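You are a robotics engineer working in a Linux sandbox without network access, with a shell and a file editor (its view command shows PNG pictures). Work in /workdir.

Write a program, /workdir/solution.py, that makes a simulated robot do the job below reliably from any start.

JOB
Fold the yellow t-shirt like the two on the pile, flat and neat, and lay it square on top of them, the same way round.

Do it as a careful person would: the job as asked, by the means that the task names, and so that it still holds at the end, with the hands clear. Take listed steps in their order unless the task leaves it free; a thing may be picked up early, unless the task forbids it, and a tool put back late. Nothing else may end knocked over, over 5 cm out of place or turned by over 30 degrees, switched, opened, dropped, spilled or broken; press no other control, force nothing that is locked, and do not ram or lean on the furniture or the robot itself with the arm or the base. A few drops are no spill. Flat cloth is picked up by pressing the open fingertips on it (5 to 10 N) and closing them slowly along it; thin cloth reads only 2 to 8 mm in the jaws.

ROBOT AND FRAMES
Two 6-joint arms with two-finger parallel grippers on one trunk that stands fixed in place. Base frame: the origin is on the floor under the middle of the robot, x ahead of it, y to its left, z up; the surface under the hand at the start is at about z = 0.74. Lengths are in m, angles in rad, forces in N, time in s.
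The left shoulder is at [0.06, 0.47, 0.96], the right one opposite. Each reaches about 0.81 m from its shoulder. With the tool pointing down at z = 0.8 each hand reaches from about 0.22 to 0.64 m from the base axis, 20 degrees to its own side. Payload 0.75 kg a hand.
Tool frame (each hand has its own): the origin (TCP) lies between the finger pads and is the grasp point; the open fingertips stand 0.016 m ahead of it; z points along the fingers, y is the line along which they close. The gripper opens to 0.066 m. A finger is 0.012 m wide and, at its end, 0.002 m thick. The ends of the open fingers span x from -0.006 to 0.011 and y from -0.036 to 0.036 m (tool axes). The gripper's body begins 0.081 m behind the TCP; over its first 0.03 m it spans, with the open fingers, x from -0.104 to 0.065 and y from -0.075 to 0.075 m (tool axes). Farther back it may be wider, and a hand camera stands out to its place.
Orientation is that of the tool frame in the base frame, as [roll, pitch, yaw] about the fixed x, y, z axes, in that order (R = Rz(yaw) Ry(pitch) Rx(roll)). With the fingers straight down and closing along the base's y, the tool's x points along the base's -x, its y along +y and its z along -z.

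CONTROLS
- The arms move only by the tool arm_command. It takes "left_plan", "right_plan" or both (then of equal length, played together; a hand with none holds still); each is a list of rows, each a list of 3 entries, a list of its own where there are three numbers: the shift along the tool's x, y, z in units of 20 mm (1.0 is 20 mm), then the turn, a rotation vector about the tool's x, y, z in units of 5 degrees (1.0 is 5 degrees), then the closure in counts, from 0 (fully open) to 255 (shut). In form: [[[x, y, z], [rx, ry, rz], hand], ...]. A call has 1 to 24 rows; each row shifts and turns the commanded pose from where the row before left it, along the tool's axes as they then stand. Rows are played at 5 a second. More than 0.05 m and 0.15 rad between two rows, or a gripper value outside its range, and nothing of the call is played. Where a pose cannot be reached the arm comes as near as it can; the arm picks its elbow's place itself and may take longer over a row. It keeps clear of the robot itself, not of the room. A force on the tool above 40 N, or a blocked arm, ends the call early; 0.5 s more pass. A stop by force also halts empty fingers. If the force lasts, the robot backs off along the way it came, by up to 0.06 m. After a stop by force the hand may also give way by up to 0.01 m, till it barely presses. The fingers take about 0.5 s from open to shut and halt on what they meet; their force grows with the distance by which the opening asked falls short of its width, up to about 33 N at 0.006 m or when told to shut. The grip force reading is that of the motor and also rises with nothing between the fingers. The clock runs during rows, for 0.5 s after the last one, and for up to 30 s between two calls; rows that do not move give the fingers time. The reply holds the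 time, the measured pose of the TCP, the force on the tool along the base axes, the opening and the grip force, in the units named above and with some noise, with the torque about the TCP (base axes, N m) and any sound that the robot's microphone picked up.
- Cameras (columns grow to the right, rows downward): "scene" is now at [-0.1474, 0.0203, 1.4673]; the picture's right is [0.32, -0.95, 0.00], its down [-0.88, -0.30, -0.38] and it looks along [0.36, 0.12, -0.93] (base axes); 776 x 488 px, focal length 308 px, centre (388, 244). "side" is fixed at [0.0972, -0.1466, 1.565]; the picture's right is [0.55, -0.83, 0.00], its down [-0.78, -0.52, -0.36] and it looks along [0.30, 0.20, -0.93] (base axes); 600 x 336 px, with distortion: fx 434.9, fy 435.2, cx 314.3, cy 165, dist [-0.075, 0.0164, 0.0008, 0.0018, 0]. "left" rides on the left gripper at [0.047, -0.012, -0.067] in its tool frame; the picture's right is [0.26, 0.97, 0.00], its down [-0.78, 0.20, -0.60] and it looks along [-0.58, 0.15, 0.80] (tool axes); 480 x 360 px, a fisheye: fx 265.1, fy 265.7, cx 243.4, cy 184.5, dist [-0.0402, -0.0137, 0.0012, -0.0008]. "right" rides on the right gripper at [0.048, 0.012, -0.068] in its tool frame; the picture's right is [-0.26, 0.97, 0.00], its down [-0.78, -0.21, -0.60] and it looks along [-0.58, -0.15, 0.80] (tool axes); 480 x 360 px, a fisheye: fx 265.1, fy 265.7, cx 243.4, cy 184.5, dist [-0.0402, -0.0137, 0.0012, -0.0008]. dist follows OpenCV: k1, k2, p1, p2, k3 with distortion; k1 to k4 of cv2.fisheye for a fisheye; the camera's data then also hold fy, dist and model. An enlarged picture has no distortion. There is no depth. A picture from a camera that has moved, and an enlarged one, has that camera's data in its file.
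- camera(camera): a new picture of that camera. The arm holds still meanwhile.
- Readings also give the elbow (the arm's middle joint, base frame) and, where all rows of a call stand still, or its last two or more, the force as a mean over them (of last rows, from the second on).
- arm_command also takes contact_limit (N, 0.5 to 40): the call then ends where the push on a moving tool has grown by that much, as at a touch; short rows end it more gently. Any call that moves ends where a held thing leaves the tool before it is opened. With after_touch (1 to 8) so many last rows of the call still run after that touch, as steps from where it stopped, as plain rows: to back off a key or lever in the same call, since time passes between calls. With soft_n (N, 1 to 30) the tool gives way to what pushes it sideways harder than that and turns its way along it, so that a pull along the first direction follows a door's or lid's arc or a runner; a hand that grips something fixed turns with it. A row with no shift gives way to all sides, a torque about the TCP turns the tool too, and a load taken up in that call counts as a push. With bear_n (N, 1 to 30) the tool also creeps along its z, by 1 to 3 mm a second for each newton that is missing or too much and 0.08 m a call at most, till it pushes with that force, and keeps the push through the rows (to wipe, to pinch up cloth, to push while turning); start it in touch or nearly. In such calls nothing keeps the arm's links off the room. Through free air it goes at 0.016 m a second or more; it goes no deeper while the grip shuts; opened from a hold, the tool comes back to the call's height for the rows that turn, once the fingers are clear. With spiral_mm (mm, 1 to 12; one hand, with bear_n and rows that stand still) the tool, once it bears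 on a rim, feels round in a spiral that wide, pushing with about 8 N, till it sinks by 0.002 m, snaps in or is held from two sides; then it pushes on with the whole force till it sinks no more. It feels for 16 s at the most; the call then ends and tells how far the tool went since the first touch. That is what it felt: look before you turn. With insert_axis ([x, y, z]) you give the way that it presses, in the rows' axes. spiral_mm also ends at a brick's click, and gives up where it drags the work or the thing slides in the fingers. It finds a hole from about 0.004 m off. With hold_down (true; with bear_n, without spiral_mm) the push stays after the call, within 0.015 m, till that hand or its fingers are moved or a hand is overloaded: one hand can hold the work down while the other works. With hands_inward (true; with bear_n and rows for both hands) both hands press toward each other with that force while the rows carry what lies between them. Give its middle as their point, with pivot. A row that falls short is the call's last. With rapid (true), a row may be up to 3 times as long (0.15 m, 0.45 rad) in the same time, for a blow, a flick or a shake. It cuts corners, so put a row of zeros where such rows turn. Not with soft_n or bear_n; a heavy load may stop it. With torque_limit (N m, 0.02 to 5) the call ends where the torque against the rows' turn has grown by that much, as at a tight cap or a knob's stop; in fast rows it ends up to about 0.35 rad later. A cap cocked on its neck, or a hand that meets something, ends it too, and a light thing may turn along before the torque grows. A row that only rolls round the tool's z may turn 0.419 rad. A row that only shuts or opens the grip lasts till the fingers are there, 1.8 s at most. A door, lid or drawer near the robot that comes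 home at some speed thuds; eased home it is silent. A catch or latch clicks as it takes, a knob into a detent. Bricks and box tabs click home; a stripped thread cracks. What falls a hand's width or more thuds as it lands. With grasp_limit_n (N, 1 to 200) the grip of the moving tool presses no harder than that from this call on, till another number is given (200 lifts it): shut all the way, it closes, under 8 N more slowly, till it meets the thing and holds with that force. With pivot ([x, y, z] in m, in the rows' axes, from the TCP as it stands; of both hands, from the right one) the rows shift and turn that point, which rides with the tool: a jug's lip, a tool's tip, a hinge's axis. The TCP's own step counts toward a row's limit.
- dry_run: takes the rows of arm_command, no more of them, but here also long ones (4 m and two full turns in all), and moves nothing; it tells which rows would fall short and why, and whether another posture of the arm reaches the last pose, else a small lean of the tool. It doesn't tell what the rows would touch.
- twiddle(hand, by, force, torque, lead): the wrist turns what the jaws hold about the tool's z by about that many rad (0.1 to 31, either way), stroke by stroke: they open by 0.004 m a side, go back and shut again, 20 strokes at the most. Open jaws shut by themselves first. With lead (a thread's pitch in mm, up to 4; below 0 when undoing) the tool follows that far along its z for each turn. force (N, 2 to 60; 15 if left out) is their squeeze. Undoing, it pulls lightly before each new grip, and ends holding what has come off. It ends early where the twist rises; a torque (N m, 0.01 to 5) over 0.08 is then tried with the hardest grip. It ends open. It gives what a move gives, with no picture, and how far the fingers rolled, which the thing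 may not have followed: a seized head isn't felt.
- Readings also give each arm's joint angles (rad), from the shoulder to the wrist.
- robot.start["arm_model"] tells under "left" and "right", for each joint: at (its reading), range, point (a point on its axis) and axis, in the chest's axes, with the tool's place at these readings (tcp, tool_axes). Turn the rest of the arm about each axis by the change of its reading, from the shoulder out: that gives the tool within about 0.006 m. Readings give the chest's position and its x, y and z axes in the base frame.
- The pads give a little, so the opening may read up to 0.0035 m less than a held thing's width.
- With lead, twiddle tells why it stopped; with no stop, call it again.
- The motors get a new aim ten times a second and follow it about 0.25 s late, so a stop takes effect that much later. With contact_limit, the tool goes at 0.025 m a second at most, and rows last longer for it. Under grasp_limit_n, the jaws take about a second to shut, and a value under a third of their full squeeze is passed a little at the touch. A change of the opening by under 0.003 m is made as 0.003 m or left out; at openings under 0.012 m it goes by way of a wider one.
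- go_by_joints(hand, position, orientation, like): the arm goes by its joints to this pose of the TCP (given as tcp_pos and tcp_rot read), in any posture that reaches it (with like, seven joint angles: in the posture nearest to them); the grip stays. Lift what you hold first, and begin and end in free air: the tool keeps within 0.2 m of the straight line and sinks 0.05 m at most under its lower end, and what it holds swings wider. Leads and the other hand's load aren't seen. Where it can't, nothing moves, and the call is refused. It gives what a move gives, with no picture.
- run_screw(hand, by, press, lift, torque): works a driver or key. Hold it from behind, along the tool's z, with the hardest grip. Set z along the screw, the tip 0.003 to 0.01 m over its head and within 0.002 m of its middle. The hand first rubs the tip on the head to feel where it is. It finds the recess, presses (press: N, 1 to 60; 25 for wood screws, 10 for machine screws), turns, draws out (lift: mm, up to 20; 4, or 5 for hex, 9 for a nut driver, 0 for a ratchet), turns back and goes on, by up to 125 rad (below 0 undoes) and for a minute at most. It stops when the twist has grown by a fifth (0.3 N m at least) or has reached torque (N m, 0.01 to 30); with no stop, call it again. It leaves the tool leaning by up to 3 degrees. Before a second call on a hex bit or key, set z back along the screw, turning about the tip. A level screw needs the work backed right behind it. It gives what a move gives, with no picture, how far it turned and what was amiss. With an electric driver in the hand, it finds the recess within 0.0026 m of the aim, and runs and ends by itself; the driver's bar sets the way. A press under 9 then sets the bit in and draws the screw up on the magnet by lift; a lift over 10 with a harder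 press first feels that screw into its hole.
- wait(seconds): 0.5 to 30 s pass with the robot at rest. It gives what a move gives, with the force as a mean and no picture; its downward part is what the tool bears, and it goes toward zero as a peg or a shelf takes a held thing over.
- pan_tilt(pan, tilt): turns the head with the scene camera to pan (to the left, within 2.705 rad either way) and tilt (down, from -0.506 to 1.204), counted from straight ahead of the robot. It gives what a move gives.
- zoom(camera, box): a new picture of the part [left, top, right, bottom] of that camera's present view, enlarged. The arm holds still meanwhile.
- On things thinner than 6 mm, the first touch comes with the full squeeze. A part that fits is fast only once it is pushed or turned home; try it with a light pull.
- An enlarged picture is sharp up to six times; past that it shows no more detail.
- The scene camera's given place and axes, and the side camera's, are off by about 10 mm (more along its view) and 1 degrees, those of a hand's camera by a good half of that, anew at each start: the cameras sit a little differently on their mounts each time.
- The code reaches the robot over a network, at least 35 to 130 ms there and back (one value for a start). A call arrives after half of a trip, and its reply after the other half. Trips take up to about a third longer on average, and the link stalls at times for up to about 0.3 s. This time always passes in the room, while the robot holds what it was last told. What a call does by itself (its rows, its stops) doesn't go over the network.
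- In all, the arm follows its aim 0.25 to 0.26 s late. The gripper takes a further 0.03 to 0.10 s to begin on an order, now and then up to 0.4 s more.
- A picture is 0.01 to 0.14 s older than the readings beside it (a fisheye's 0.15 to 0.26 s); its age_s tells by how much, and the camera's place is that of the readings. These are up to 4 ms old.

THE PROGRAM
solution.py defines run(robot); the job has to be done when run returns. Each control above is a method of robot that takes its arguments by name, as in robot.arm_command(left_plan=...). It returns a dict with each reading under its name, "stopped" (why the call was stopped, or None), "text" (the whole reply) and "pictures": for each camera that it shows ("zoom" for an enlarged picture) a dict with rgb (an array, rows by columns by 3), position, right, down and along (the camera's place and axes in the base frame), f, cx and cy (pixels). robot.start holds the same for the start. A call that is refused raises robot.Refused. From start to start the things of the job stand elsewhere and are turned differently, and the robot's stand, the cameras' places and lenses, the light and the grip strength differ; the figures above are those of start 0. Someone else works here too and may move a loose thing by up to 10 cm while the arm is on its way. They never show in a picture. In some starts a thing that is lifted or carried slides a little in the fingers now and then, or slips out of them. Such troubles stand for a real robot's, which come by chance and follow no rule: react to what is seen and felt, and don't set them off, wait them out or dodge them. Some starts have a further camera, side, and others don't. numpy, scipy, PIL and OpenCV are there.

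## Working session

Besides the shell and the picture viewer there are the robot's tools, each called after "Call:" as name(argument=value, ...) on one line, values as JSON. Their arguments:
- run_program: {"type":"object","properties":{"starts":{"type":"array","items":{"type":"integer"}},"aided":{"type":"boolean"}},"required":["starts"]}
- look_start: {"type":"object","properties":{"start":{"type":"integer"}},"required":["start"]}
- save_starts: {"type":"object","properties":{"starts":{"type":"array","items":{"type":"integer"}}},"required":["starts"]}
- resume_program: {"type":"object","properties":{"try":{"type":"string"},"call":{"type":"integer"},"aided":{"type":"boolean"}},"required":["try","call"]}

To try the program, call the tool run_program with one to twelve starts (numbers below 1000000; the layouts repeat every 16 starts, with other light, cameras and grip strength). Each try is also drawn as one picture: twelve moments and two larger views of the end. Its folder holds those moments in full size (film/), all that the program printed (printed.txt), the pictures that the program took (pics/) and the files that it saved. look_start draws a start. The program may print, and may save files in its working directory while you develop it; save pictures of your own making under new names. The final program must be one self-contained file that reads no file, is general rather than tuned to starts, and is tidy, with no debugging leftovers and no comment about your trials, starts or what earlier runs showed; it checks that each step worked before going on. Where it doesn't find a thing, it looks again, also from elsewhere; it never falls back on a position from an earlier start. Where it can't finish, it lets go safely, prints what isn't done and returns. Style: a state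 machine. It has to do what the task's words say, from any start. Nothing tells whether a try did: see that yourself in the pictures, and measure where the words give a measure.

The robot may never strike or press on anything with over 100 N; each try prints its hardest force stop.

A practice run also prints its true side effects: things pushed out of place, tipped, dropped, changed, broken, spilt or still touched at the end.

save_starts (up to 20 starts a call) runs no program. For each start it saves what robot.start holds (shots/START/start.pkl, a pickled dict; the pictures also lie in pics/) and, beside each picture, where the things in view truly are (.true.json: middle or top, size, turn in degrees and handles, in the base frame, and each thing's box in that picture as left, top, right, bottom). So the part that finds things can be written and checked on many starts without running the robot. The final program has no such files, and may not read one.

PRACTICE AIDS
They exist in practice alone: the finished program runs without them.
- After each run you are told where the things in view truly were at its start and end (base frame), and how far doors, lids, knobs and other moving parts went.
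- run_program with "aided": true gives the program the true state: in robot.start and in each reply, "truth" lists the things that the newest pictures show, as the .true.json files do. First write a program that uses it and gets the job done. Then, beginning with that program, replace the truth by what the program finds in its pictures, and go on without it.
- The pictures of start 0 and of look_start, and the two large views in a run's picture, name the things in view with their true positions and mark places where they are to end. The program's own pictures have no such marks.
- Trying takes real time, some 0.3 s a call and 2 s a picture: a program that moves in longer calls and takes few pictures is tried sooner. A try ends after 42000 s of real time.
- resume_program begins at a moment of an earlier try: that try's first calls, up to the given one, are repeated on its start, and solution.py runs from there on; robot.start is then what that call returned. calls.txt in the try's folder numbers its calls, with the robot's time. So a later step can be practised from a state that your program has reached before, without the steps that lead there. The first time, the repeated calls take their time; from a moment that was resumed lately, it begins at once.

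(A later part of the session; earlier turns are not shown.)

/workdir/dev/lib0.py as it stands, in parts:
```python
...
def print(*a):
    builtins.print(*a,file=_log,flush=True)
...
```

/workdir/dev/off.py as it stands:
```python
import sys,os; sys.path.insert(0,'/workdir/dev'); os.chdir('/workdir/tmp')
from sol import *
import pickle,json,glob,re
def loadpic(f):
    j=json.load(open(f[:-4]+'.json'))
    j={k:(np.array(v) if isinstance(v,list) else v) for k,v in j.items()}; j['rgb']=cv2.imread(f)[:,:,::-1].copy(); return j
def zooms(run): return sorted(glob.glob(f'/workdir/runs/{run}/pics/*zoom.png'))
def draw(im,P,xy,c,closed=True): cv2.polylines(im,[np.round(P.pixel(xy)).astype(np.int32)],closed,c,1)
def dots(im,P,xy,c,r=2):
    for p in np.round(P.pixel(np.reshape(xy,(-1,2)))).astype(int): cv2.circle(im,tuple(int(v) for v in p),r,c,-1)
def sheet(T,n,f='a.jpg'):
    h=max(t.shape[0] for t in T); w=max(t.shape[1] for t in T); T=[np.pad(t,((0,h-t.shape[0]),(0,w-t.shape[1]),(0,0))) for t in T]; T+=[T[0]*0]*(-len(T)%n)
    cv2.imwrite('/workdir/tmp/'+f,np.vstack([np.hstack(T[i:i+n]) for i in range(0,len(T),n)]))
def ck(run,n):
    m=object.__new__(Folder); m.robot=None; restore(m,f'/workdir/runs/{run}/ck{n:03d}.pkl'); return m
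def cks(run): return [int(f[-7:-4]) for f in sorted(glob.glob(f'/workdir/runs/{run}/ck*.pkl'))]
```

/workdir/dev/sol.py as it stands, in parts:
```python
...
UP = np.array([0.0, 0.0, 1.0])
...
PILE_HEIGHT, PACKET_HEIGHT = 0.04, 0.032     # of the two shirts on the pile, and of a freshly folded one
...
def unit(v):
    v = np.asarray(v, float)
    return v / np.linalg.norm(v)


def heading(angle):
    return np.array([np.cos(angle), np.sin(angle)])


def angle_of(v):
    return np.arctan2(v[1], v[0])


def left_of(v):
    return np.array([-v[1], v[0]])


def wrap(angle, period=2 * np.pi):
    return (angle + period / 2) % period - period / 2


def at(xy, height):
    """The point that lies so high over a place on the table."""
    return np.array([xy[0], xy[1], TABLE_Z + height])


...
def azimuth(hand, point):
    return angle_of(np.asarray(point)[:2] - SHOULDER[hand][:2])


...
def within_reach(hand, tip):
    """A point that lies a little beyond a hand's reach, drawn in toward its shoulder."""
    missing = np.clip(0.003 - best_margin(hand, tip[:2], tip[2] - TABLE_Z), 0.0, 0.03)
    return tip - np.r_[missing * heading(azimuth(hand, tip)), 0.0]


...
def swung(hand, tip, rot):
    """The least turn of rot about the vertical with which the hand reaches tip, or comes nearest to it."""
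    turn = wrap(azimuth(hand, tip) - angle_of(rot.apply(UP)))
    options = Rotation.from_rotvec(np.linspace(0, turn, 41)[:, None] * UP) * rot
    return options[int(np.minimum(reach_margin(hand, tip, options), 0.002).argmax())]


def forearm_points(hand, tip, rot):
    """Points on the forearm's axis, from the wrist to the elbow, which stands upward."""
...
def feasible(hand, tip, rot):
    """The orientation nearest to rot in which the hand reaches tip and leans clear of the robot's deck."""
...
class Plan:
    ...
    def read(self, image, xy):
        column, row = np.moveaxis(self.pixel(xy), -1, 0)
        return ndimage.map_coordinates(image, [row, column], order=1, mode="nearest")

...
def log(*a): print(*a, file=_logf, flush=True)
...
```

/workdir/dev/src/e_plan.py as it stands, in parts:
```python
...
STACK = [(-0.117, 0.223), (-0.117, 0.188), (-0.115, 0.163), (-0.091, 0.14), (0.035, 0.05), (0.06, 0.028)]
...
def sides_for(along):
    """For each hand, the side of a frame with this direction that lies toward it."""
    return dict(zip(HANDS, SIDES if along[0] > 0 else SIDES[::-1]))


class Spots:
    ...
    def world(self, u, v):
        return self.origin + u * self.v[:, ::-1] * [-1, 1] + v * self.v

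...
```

```bash
cd /workdir/dev; python3 - <<'EOF'
from off import *
s=pickle.load(open('/workdir/shots/1/start.pkl','rb'))
a=s['arm_model']['left']
for k,v in a.items(): print(k,v)
def wrist(hand,tip,rot):
    w,*_,e=forearm_points(hand,tip,rot)
    along,beside=unit(w-e),np.r_[left_of(heading(azimuth(hand,w))),0.]
    b=np.array([np.cross(beside,along),beside,along])@rot.as_matrix()
    return np.arccos(b[2,2]),angle_of(b[:,2])
for d in sorted(glob.glob('/workdir/runs/08[012]_*')):
    run=d.split('/')[-1]; L=open(d+'/log.txt').read()
    n=re.findall(r'STATE lay_on_pile call=(\d+)',L)
    if not n: continue
    m=ck(run,int(n[-1])); pile=m.pile.frame; turn=Rotation.from_rotvec(UP*wrap(angle_of(pile.v)-angle_of(m.frame.v)))
    out=[]
    for v,h in STACK:
        tip=at(pile.world([sides_for(pile.v)['left']*m.span/2,v]),h+PILE_HEIGHT); t=within_reach('left',tip-m.arms.offset['left'])
        r=feasible('left',t,swung('left',tip,turn*m.rots['left'])); out.append('%.2f/%4.1f'%wrist('left',t,r))
    f=re.findall(r'STATE flatten call=(\d+)',L); j=ck(run,int(f[-1])).arms.reading['left_joint angles'] if f else None
    print(run[9:],int(run[9:])%16,f'{m.width:.3f}',*out,j)
EOF
grep -l "can't take that pose" ../runs/0[5-8]*/log.txt
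```

```text
at [1.07949, 0.44454, 0.0, 0.95051, 0.00087, 1.76453, 1.0739]
range [[-3.05433, 3.05433], [-1.81514, 1.22173], [0.0, 0.0], [0.03491, 3.10669], [-3.05433, 3.05433], [-1.8326, 2.19911], [-3.05433, 3.05433]]
point [[0.06, 0.47, -0.048], [0.06, 0.47, 0.0], [0.06, 0.47, 0.0], [0.1462, 0.3089, 0.2452], [0.2391, 0.1352, 0.2802], [0.2856, 0.0484, 0.2977], [0.2846, 0.0501, 0.193]]
axis [[0.0, 0.0, -1.0], [0.8817, 0.4718, 0.0], [0.0, 0.0, 0.0], [0.8817, 0.4718, 0.0], [-0.4646, 0.8681, -0.1749], [0.8818, 0.4717, -0.0008], [0.0092, -0.0155, 0.9998]]
slides [False, False, False, False, False, False, False]
tcp [0.2838, 0.0515, 0.098]
tool_axes [[-1.0, 0.0048, 0.0085], [0.0049, 0.9999, 0.0154], [-0.0084, 0.0155, -0.9998]]
254 14 0.160 0.33/ 0.0 0.36/ 0.0 0.36/ 0.0 0.50/ 0.0 0.42/-1.0 0.35/-1.2 [0.997, 0.754, 0.0, 1.307, 1.178, 0.38, -1.396]
256 0 0.159 0.37/ 0.0 0.40/ 0.0 0.41/ 0.0 0.55/ 0.0 0.60/-1.2 0.53/-1.3 [1.018, 0.74, 0.0, 1.335, 1.21, 0.59, -1.564]
270 14 0.162 0.31/ 0.0 0.30/ 0.0 0.33/ 0.0 0.46/ 0.0 0.42/-1.2 0.36/-1.3 [0.99, 0.766, 0.0, 1.312, 1.321, 0.38, -1.539]
272 0 0.168 0.49/ 0.0 0.52/ 0.0 0.53/ 0.0 0.54/-0.7 0.59/-1.4 0.55/-1.6 [0.99, 0.702, 0.0, 1.445, 1.433, 0.593, -1.81]
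273 1 0.163 0.67/-0.8 0.64/-0.9 0.59/-1.0 0.50/-1.1 0.27/-1.9 0.20/-1.7 [0.991, 0.7, 0.0, 1.449, 1.642, 0.216, -1.77]
274 2 0.151 0.38/-0.0 0.37/-0.0 0.39/-0.0 0.49/-0.0 0.69/-0.6 0.58/-0.6 [0.883, 0.82, 0.0, 1.094, 0.62, 0.595, -0.789]
275 3 0.142 0.36/ 0.0 0.40/ 0.0 0.40/ 0.0 0.45/ 0.0 0.57/ 0.0 0.46/-0.2 [1.269, 0.86, 0.0, 1.037, 0.173, 0.417, -0.093]
276 4 0.158 0.40/-0.0 0.43/-0.0 0.44/-0.0 0.59/-0.0 0.55/-1.1 0.48/-1.2 [0.998, 0.73, 0.0, 1.346, 1.173, 0.531, -1.496]
277 5 0.165 0.73/-1.0 0.68/-1.1 0.65/-1.2 0.58/-1.3 0.39/-2.0 0.31/-1.9 [1.054, 0.623, 0.0, 1.574, 1.691, 0.33, -1.901]
278 6 0.166 0.57/-0.0 0.60/-0.0 0.61/-0.3 0.75/-0.8 0.83/-1.3 0.78/-1.4 [0.81, 0.703, 0.0, 1.419, 1.267, 0.85, -1.826]
279 7 0.179 0.69/-0.7 0.72/-0.8 0.74/-0.9 0.65/-1.1 0.40/-1.9 0.36/-1.9 [1.065, 0.625, 0.0, 1.585, 1.782, 0.372, -2.004]
280 8 0.150 0.59/ 0.0 0.59/ 0.0 0.62/ 0.0 0.78/ 0.0 0.97/-0.9 0.87/-1.0 [0.766, 0.728, 0.0, 1.246, 0.885, 0.991, -1.548]
281 9 0.154 0.31/ 0.0 0.30/ 0.0 0.34/ 0.0 0.42/ 0.0 0.53/ 0.0 0.44/ 0.0 [1.237, 0.866, 0.0, 1.038, 0.005, 0.384, -0.014]
283 11 0.151 0.61/-0.0 0.61/-0.0 0.59/-0.0 0.74/-0.0 0.70/-0.9 0.61/-1.0 [1.0, 0.682, 0.0, 1.347, 0.894, 0.689, -1.332]
284 12 0.154 0.81/ 0.0 0.78/-0.2 0.79/-0.4 0.65/-0.4 0.28/-0.3 0.22/-0.2 [1.143, 0.707, 0.0, 1.339, 0.15, 0.243, -0.185]
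285 13 0.151 0.71/-0.0 0.73/-0.0 0.74/-0.0 0.74/-0.0 0.47/-0.0 0.50/-0.1 [1.281, 0.799, 0.0, 1.133, -0.031, 0.422, 0.075]
286 14 0.158 0.24/ 0.0 0.26/ 0.0 0.26/ 0.0 0.39/ 0.0 0.49/-0.8 0.41/-0.9 [0.991, 0.789, 0.0, 1.218, 0.946, 0.428, -1.166]
288 0 0.165 0.44/ 0.0 0.45/ 0.0 0.48/ 0.0 0.53/ 0.0 0.51/-1.2 0.45/-1.4 [1.031, 0.693, 0.0, 1.417, 1.281, 0.499, -1.662]
289 1 0.157 0.59/-0.0 0.58/-0.0 0.61/-0.0 0.65/-0.3 0.26/-0.7 0.18/-0.7 [1.018, 0.726, 0.0, 1.347, 0.759, 0.201, -0.913]
290 2 0.158 0.39/-0.0 0.42/-0.0 0.44/-0.0 0.53/-0.0 0.42/-0.9 0.35/-1.1 [0.881, 0.754, 0.0, 1.295, 1.049, 0.374, -1.264]
291 3 0.150 0.44/ 0.0 0.42/ 0.0 0.45/ 0.0 0.52/ 0.0 0.63/ 0.0 0.54/-0.2 [1.274, 0.859, 0.0, 1.007, 0.066, 0.49, -0.052]
293 5 0.170 0.52/-1.3 0.51/-1.5 0.50/-1.6 0.48/-1.8 0.23/-1.9 0.19/-1.9 [1.103, 0.611, 0.0, 1.573, 1.649, 0.192, -1.874]
295 7 0.162 0.71/ 0.0 0.72/ 0.0 0.72/ 0.0 0.71/-0.1 0.44/-0.7 0.36/-0.8 [1.091, 0.663, 0.0, 1.391, 0.771, 0.405, -0.981]
296 8 0.159 0.57/-0.0 0.59/-0.5 0.61/-0.7 0.78/-0.9 0.98/-1.3 0.94/-1.4 [0.703, 0.745, 0.0, 1.374, 1.29, 1.018, -1.93]
297 9 0.149 0.30/ 0.0 0.30/ 0.0 0.31/ 0.0 0.39/ 0.0 0.48/ 0.0 0.40/-0.0 [1.248, 0.862, 0.0, 1.051, 0.002, 0.347, -0.002]
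299 11 0.155 0.59/ 0.0 0.60/ 0.0 0.60/ 0.0 0.74/-0.4 0.65/-1.1 0.58/-1.2 [0.986, 0.681, 0.0, 1.4, 1.105, 0.654, -1.529]
301 13 0.171 0.27/-0.7 0.21/-1.0 0.18/-1.3 0.14/-1.7 0.05/ 0.2 0.14/-1.8 None
../runs/069_start183/log.txt
../runs/082_start301/log.txt
```

```bash
cd /workdir; ls; ls dev dev/src; wc -l dev/src/*; ls runs | tail -5
```

```text
dev
pics
runs
shots
solution.py
start0
tmp
dev:
__pycache__
both.py
build.py
cmp.py
combos.py
costs.py
creases.py
e1.py
e2.py
e3.py
e4.py
e5.py
e6.py
e7.py
ed.py
ends.py
feet.py
film.py
folds.py
halves.py
hangs.py
hv.py
isl.py
l10.py
l10b.py
last.sh
lay10.py
layouts.py
lib0.py
mock.py
moved.py
moved2.py
nb.py
off.py
opens.py
pick.py
pleats.py
reach_heap.py
rows.py
seq.sh
shape.py
shape2.py
shifts.py
show.sh
skew.py
sol.py
spans.py
spots.py
spotstat.py
src
src_012
src_013
src_019
src_020
src_025
src_026
src_032
src_038
src_039
src_042
src_053
src_060
src_064
src_069
src_074
src_075
src_076
src_079
src_081
stack.py
stretch.py
tables.py
touch.py
v183.py
vs.py
widths.py
x_cal.py
x_e.py
x_par.py
x_run.py
x_slide.py
x_var.py

dev/src:
a_base.py
b_camera.py
c_scene.py
d_shirt.py
e_plan.py
f_machine.py
z_debug.py
  357 dev/src/a_base.py
  107 dev/src/b_camera.py
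  122 dev/src/c_scene.py
  191 dev/src/d_shirt.py
  257 dev/src/e_plan.py
  703 dev/src/f_machine.py
   91 dev/src/z_debug.py
 1828 total
082_start296
082_start297
082_start299
082_start300
082_start301
```

```bash
cd /workdir; cat dev/src/a_base.py
```

```text
"""Spread a crumpled t-shirt, fold it like the shirts on the pile and lay it on top of them.

The shirt is hung from two far ends till it falls open, and laid face up. Both hands then take it
along one of its two long creases and lay it down in a zigzag, which tucks both sides and sleeves
under. This strip is lifted by its middle, so that it hangs folded in half, and laid on the pile.
A pile that not both hands can reach is slid nearer first, and back at the end. Each step starts
from a new picture, and each result is measured before the next step begins.
"""
import contextlib
import functools
import itertools
from collections import namedtuple

import cv2
import numpy as np
from scipy import ndimage
from scipy.optimize import least_squares
from scipy.spatial import cKDTree
from scipy.spatial.transform import Rotation
from scipy.stats import siegelslopes

HANDS = ("left", "right")
UP = np.array([0.0, 0.0, 1.0])
TABLE_Z = 0.74
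PILE_HEIGHT, PACKET_HEIGHT = 0.04, 0.032     # of the two shirts on the pile, and of a freshly folded one

# The robot.
SHOULDER = {"left": np.array([0.06, 0.47, 0.96]), "right": np.array([0.06, -0.47, 0.96])}
UPPER_ARM, FOREARM = 0.3058, 0.300
LOWEST_UPPER_ARM = np.radians(9.7)
FINGERTIP = np.array([0.002, 0.0, 0.016])       # from the TCP, tool axes
WRIST = np.array([-0.002, 0.0, -0.2157])        # from the fingertip, tool axes
FULL_OPENING = 0.066
ANY_CLOTH, TWO_LAYERS, FOUR_LAYERS = 0.0006, 0.0025, 0.0052  # the least openings at which shut fingers hold so much
DECK_X, DECK_Z = 0.175, 0.84                    # front edge and top of the robot's own deck
STEEPEST_PITCH = 0.8
FARTHEST_ROLLS = (2.0, 2.85)                    # of the forearm and of the hand
FASTEST_BEND = 0.22                             # of an elbow in one row; faster, the shoulder lags and the hand dips
# Outer points of a hand, from the fingertip in tool axes.
HAND_HULL = np.array([[x, y * side, z] for side in (-1, 1) for x, y, z in (
    (0.018, 0.030, -0.040), (-0.018, 0.030, -0.040), (0.030, 0.045, -0.070), (-0.030, 0.045, -0.070),
    (0.035, 0.075, -0.097), (-0.035, 0.075, -0.097), (0.063, 0.020, -0.076), (0.040, 0.075, -0.130),
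    (-0.080, 0.025, -0.100), (-0.125, 0.025, -0.105), (-0.125, 0.025, -0.150), (-0.045, 0.040, -0.216),
    (0.045, 0.040, -0.216))])


class StepFailed(Exception):
    """A step did not work; the state machine lets go and looks again."""


class NotFound(StepFailed):
    """Something is not in view; the state machine looks again from another pose of the head."""


class OutOfReach(StepFailed):
    """The hands can make none of these choices of grips; the state machine slides the shirt to where they can."""

    def __init__(self, *choices):
        super().__init__("the shirt lies out of reach")
        self.choices = choices


class GiveUp(Exception):
    """Trying again would not help; the state machine ends, and this tells what is not done."""


# ---------------------------------------------------------------- geometry

def unit(v):
    v = np.asarray(v, float)
    return v / np.linalg.norm(v)


def heading(angle):
    return np.array([np.cos(angle), np.sin(angle)])


def angle_of(v):
    return np.arctan2(v[1], v[0])


def left_of(v):
    return np.array([-v[1], v[0]])


def wrap(angle, period=2 * np.pi):
    return (angle + period / 2) % period - period / 2


def at(xy, height):
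    """The point that lies so high over a place on the table."""
    return np.array([xy[0], xy[1], TABLE_Z + height])


def depth_in(polygon, points):
    """How far points lie inside a convex polygon (below zero: outside)."""
    edges = np.roll(polygon, -1, axis=0) - polygon
    normals = np.stack([-edges[:, 1], edges[:, 0]], 1) / np.linalg.norm(edges, axis=1)[:, None]
    if (polygon.mean(0) - polygon[0]) @ normals[0] < 0:
        normals = -normals
    return (np.asarray(points)[..., :2] @ normals.T - (polygon * normals).sum(1)).min(-1)


class Frame:
    """Axes on the table: v runs from a garment's collar toward its hem, u across it."""

    def __init__(self, origin, along):
        self.origin = np.asarray(origin, float)
        self.v = unit(along)
        self.u = left_of(self.v)

    def world(self, uv):
        return self.origin + np.asarray(uv, float) @ np.array([self.u, self.v])

    def local(self, xy):
        return (np.asarray(xy)[..., :2] - self.origin) @ np.array([self.u, self.v]).T


# ---------------------------------------------------------------- reach

def tool_rotation(yaw, pitch=0.0):
    """Fingers down, closing across the heading yaw, and pitched to point along that heading."""
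    return Rotation.from_euler("ZY", [yaw, np.pi - pitch])


def azimuth(hand, point):
    return angle_of(np.asarray(point)[:2] - SHOULDER[hand][:2])


def nearer_hand(xy):
    return HANDS[int(xy[1] < 0)]


def wrist_range(height):
    """How far from the shoulder's axis the wrist gets at a height over the shoulder."""
    straight = np.sqrt(np.maximum((UPPER_ARM + FOREARM - 0.005) ** 2 - height ** 2, 0))
    drop = np.maximum(UPPER_ARM * np.sin(LOWEST_UPPER_ARM) - height, 0)
    bent = UPPER_ARM * np.cos(LOWEST_UPPER_ARM) + np.sqrt(np.maximum(FOREARM ** 2 - drop ** 2, 0))
    return np.minimum(straight, bent)


def reach_margin(hand, tip, rot):
    wrist = tip + rot.apply(WRIST) - SHOULDER[hand]
    return wrist_range(wrist[..., 2]) - np.hypot(wrist[..., 0], wrist[..., 1])


def elbow_bend(hand, tip, rot):
    way = np.linalg.norm(tip + rot.apply(WRIST) - SHOULDER[hand])
    return 2 * np.arccos(min(way / (UPPER_ARM + FOREARM), 1.0))


def longest_tilt(height):
    """The tool's tilt that reaches farthest with the hand still clear of the table."""
    return np.interp(height, [0.0, 0.02, 0.06, 0.25], [STEEPEST_PITCH, 0.9, 1.1, 1.5])


def best_margin(hand, xy, height):
    """The reach to spare at places over the table when the tool tilts as far as it may."""
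    tilt = longest_tilt(height)
    wrist_height = TABLE_Z + height - WRIST[2] * np.cos(tilt) - SHOULDER[hand][2]
    limit = wrist_range(wrist_height) - WRIST[2] * np.sin(tilt)
    return limit - np.linalg.norm(np.asarray(xy) - SHOULDER[hand][:2], axis=-1)


def within_reach(hand, tip):
    """A point that lies a little beyond a hand's reach, drawn in toward its shoulder."""
    missing = np.clip(0.003 - best_margin(hand, tip[:2], tip[2] - TABLE_Z), 0.0, 0.03)
    return tip - np.r_[missing * heading(azimuth(hand, tip)), 0.0]


def leaned(hand, tip, rot):
    """The orientation nearest to rot in which the hand reaches tip."""
    if reach_margin(hand, tip, rot) >= 0:
        return rot
    tilt = longest_tilt(tip[2] - TABLE_Z)
    goal = np.r_[heading(azimuth(hand, tip)) * np.sin(tilt), -np.cos(tilt)]
    fingers = rot.apply(UP)
    turn = unit(np.cross(fingers, goal) + 1e-9) * np.arccos(np.clip(fingers @ goal, -1, 1))
    options = Rotation.from_rotvec(np.linspace(0, 1, 41)[:, None] * turn) * rot
    reached = np.flatnonzero(reach_margin(hand, tip, options) >= 0)
    if not len(reached):
        raise StepFailed(f"the {hand} hand cannot reach {np.round(tip, 3)}")
    return options[int(reached[0])]


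def swung(hand, tip, rot):
    """The least turn of rot about the vertical with which the hand reaches tip, or comes nearest to it."""
    turn = wrap(azimuth(hand, tip) - angle_of(rot.apply(UP)))
    options = Rotation.from_rotvec(np.linspace(0, turn, 41)[:, None] * UP) * rot
    return options[int(np.minimum(reach_margin(hand, tip, options), 0.002).argmax())]


def forearm_points(hand, tip, rot):
    """Points on the forearm's axis, from the wrist to the elbow, which stands upward."""
    wrist = tip + rot.apply(WRIST)
    way = wrist - SHOULDER[hand]
    along = (UPPER_ARM ** 2 - FOREARM ** 2 + way @ way) / (2 * np.linalg.norm(way))
    rise = np.sqrt(max(UPPER_ARM ** 2 - along ** 2, 0))
    elbow = SHOULDER[hand] + along * unit(way) + rise * unit(UP - way * way[2] / (way @ way))
    return np.linspace(wrist, elbow, 16)


def untwisted(hand, tip, rot):
    """rot, turned toward straight down as far as the two rolling joints of the wrist need to keep off their ends."""
    fingers = rot.apply(UP)
    turn = unit(np.cross(fingers, -UP) + 1e-9) * np.arccos(np.clip(-fingers[2], -1, 1))
    for share in np.linspace(0, 1, 31):
        option = Rotation.from_rotvec(share * turn) * rot
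        wrist, *_, elbow = forearm_points(hand, tip, option)
        along, beside = unit(wrist - elbow), np.r_[left_of(heading(azimuth(hand, wrist))), 0.0]
        bend = np.array([np.cross(beside, along), beside, along]) @ option.as_matrix()
        if abs(angle_of(bend[:, 2])) < FARTHEST_ROLLS[0] and abs(angle_of(-bend[2])) < FARTHEST_ROLLS[1]:
            return option
    return rot


def hand_points(tip, rot):
    return tip + rot.apply(HAND_HULL)


def depth_in_deck(points):
    return np.minimum(DECK_X + 0.018 - points[..., 0], DECK_Z + 0.015 - points[..., 2]).max(-1)


def feasible(hand, tip, rot):
    """The orientation nearest to rot in which the hand reaches tip and leans clear of the robot's deck."""
    for lean in np.arange(0, 1.1, 0.03):
        option = leaned(hand, tip, untwisted(hand, tip, Rotation.from_rotvec([0, lean, 0]) * rot))
        if depth_in_deck(hand_points(tip, option)) < 0:
            return option
    raise StepFailed(f"the {hand} hand would touch the robot's deck")


def hands_gap(first, second):
    """The free distance between two hands, each given as (tip, rot), along the line between them."""
    a, b = hand_points(*first), hand_points(*second)
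    line = unit((b.mean(0) - a.mean(0)) * [1, 1, 0])
    return (b @ line).min() - (a @ line).max()


def forearms_gap(poses):
    """How near a forearm's axis comes to the other hand; poses maps both hands to (tip, rot)."""
    return min(cKDTree(forearm_points(one, *poses[one])).query(hand_points(*poses[other]))[0].min()
               for one, other in (HANDS, HANDS[::-1]))


# ---------------------------------------------------------------- arms

Waypoint = namedtuple("Waypoint", "tip rot opening", defaults=(None, None, None))


class Arms:
    """Moves both hands through fingertip waypoints and keeps track of what they were told."""

    def __init__(self, robot):
        self.robot = robot
        self.reading = robot.start
        self.offset = {hand: np.zeros(3) for hand in HANDS}
        self.aim = {hand: self.measured(hand) for hand in HANDS}

    def shift_readings(self, offsets):
        """Takes into account that the fingertips truly lie beside where they are read."""
        for hand, offset in offsets.items():
            self.offset[hand] = self.offset[hand] + np.r_[offset, 0.0]
            self.aim[hand] = self.aim[hand]._replace(tip=self.aim[hand].tip + np.r_[offset, 0.0])

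    def measured(self, hand):
        rot = Rotation.from_euler("xyz", self.reading[f"{hand}_tcp_rot"])
        tip = np.array(self.reading[f"{hand}_tcp_pos"]) + rot.apply(FINGERTIP) + self.offset[hand]
        return Waypoint(tip, rot, self.reading[f"{hand}_opening"])

    def lag(self, hand):
        return self.measured(hand).tip - self.aim[hand].tip

    def height(self, hand):
        return self.measured(hand).tip[2] - TABLE_Z

    def holds(self, hand, least=ANY_CLOTH):
        return self.aim[hand].opening < 0.001 and self.measured(hand).opening > least

    def bearing(self, hand):
        """The force with which a sinking hand bears on what is under it, beyond the friction in its joints."""
        return self.reading[f"{hand}_ft_force"][2] - 4.0

    def span(self):
        return np.linalg.norm(self.measured("left").tip - self.measured("right").tip)

    def is_twisted(self, hand):
        """Whether the forearm has rolled far round, as it does where the wrist passes through straight."""
        return abs(self.reading[f"{hand}_joint angles"][4]) > 1.3

    def go_by_joints(self, hand, goal):
        """Takes an empty hand to a waypoint in the arm's usual posture, whatever a stop has made of its aim."""
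        self.reading = self.robot.go_by_joints(
            hand=hand, position=(goal.tip - self.offset[hand] - goal.rot.apply(FINGERTIP)).tolist(),
            orientation=goal.rot.as_euler("xyz").tolist(), like=self.robot.start[f"{hand}_joint angles"])
        self.aim[hand] = goal._replace(opening=self.aim[hand].opening)
        log("   by joints", hand, self.lag(hand), self.reading["stopped"], self.reading[f"{hand}_joint angles"])  #D

    def move(self, routes, speed=0.24):
        """Routes maps hands to equally many waypoints; what a waypoint leaves out is kept."""
        last = {hand: self.aim[hand] for hand in routes}
        steps = []
        for targets in zip(*routes.values()):
            goal = {hand: Waypoint(*(old if new is None else new for old, new in zip(last[hand], target)))
                    for hand, target in zip(routes, targets)}
            steps += self._between(last, goal, speed * 0.2)
            last = goal
        last = {hand: self.aim[hand] for hand in routes}
        rows = []
        for step in steps:
            goal = {}
            for hand, (tip, rot, opening) in step.items():
                tip = within_reach(hand, tip - self.offset[hand])
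                goal[hand] = Waypoint(tip + self.offset[hand], feasible(hand, tip, rot), opening)
            bending = max(abs(elbow_bend(hand, *goal[hand][:2]) - elbow_bend(hand, *last[hand][:2])) for hand in goal)
            rows += self._between(last, goal, 0.0485, bending / FASTEST_BEND)
            last = goal
        for first in range(0, len(rows), 24):
            self._play(rows[first:first + 24])

    @staticmethod
    def _between(start, goal, longest, fewest=1):
        turns = {hand: (start[hand].rot.inv() * goal[hand].rot).as_rotvec() for hand in goal}
        count = max(fewest, 1)
        for hand, turn in turns.items():
            way = np.linalg.norm(goal[hand].tip - start[hand].tip)
            angle = np.linalg.norm(turn)
            count = max(count, (way + 0.016 * angle) / 0.0495, way / longest - 1e-6, angle / 0.147)
        count = int(np.ceil(count))
        return [{hand: Waypoint(start[hand].tip + (goal[hand].tip - start[hand].tip) * share,
                                start[hand].rot * Rotation.from_rotvec(turn * share), goal[hand].opening)
                 for hand, turn in turns.items()} for share in np.arange(1, count + 1) / count]

    def _play(self, rows):
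        plans = {}
        for hand in rows[0]:
            plan, old = [], self.aim[hand]
            for new in (row[hand] for row in rows):
                shift = new.tip - new.rot.apply(FINGERTIP) - old.tip + old.rot.apply(FINGERTIP)
                closure = np.clip(255 * (1 - new.opening / FULL_OPENING), 0, 255)
                plan.append([(old.rot.inv().apply(shift) / 0.02).tolist(),
                             ((old.rot.inv() * new.rot).as_rotvec() / np.radians(5)).tolist(), int(closure)])
                old = new
            plans[f"{hand}_plan"] = plan
        self.reading = self.robot.arm_command(**plans)
        self.aim.update(rows[-1])
        log_move(self, rows)  #D
        missing = max(np.linalg.norm(self.lag(hand)) for hand in rows[0])
        if self.reading["stopped"] or "short by" in self.reading["text"] or missing > 0.05:
            log("   TEXT", [l for l in self.reading["text"].splitlines() if not l.startswith(("left", "right_", "right j", "chest", "head")) or "reach" in l])  #D
            for hand in rows[0]:
                reached = self.measured(hand)
                opening = reached.opening if reached.opening > 0.009 else self.aim[hand].opening
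                self.aim[hand] = reached._replace(opening=opening)
            if self.reading["stopped"] or missing > 0.025:
                raise StepFailed(self.reading["stopped"] or "a hand fell short of its way")
```

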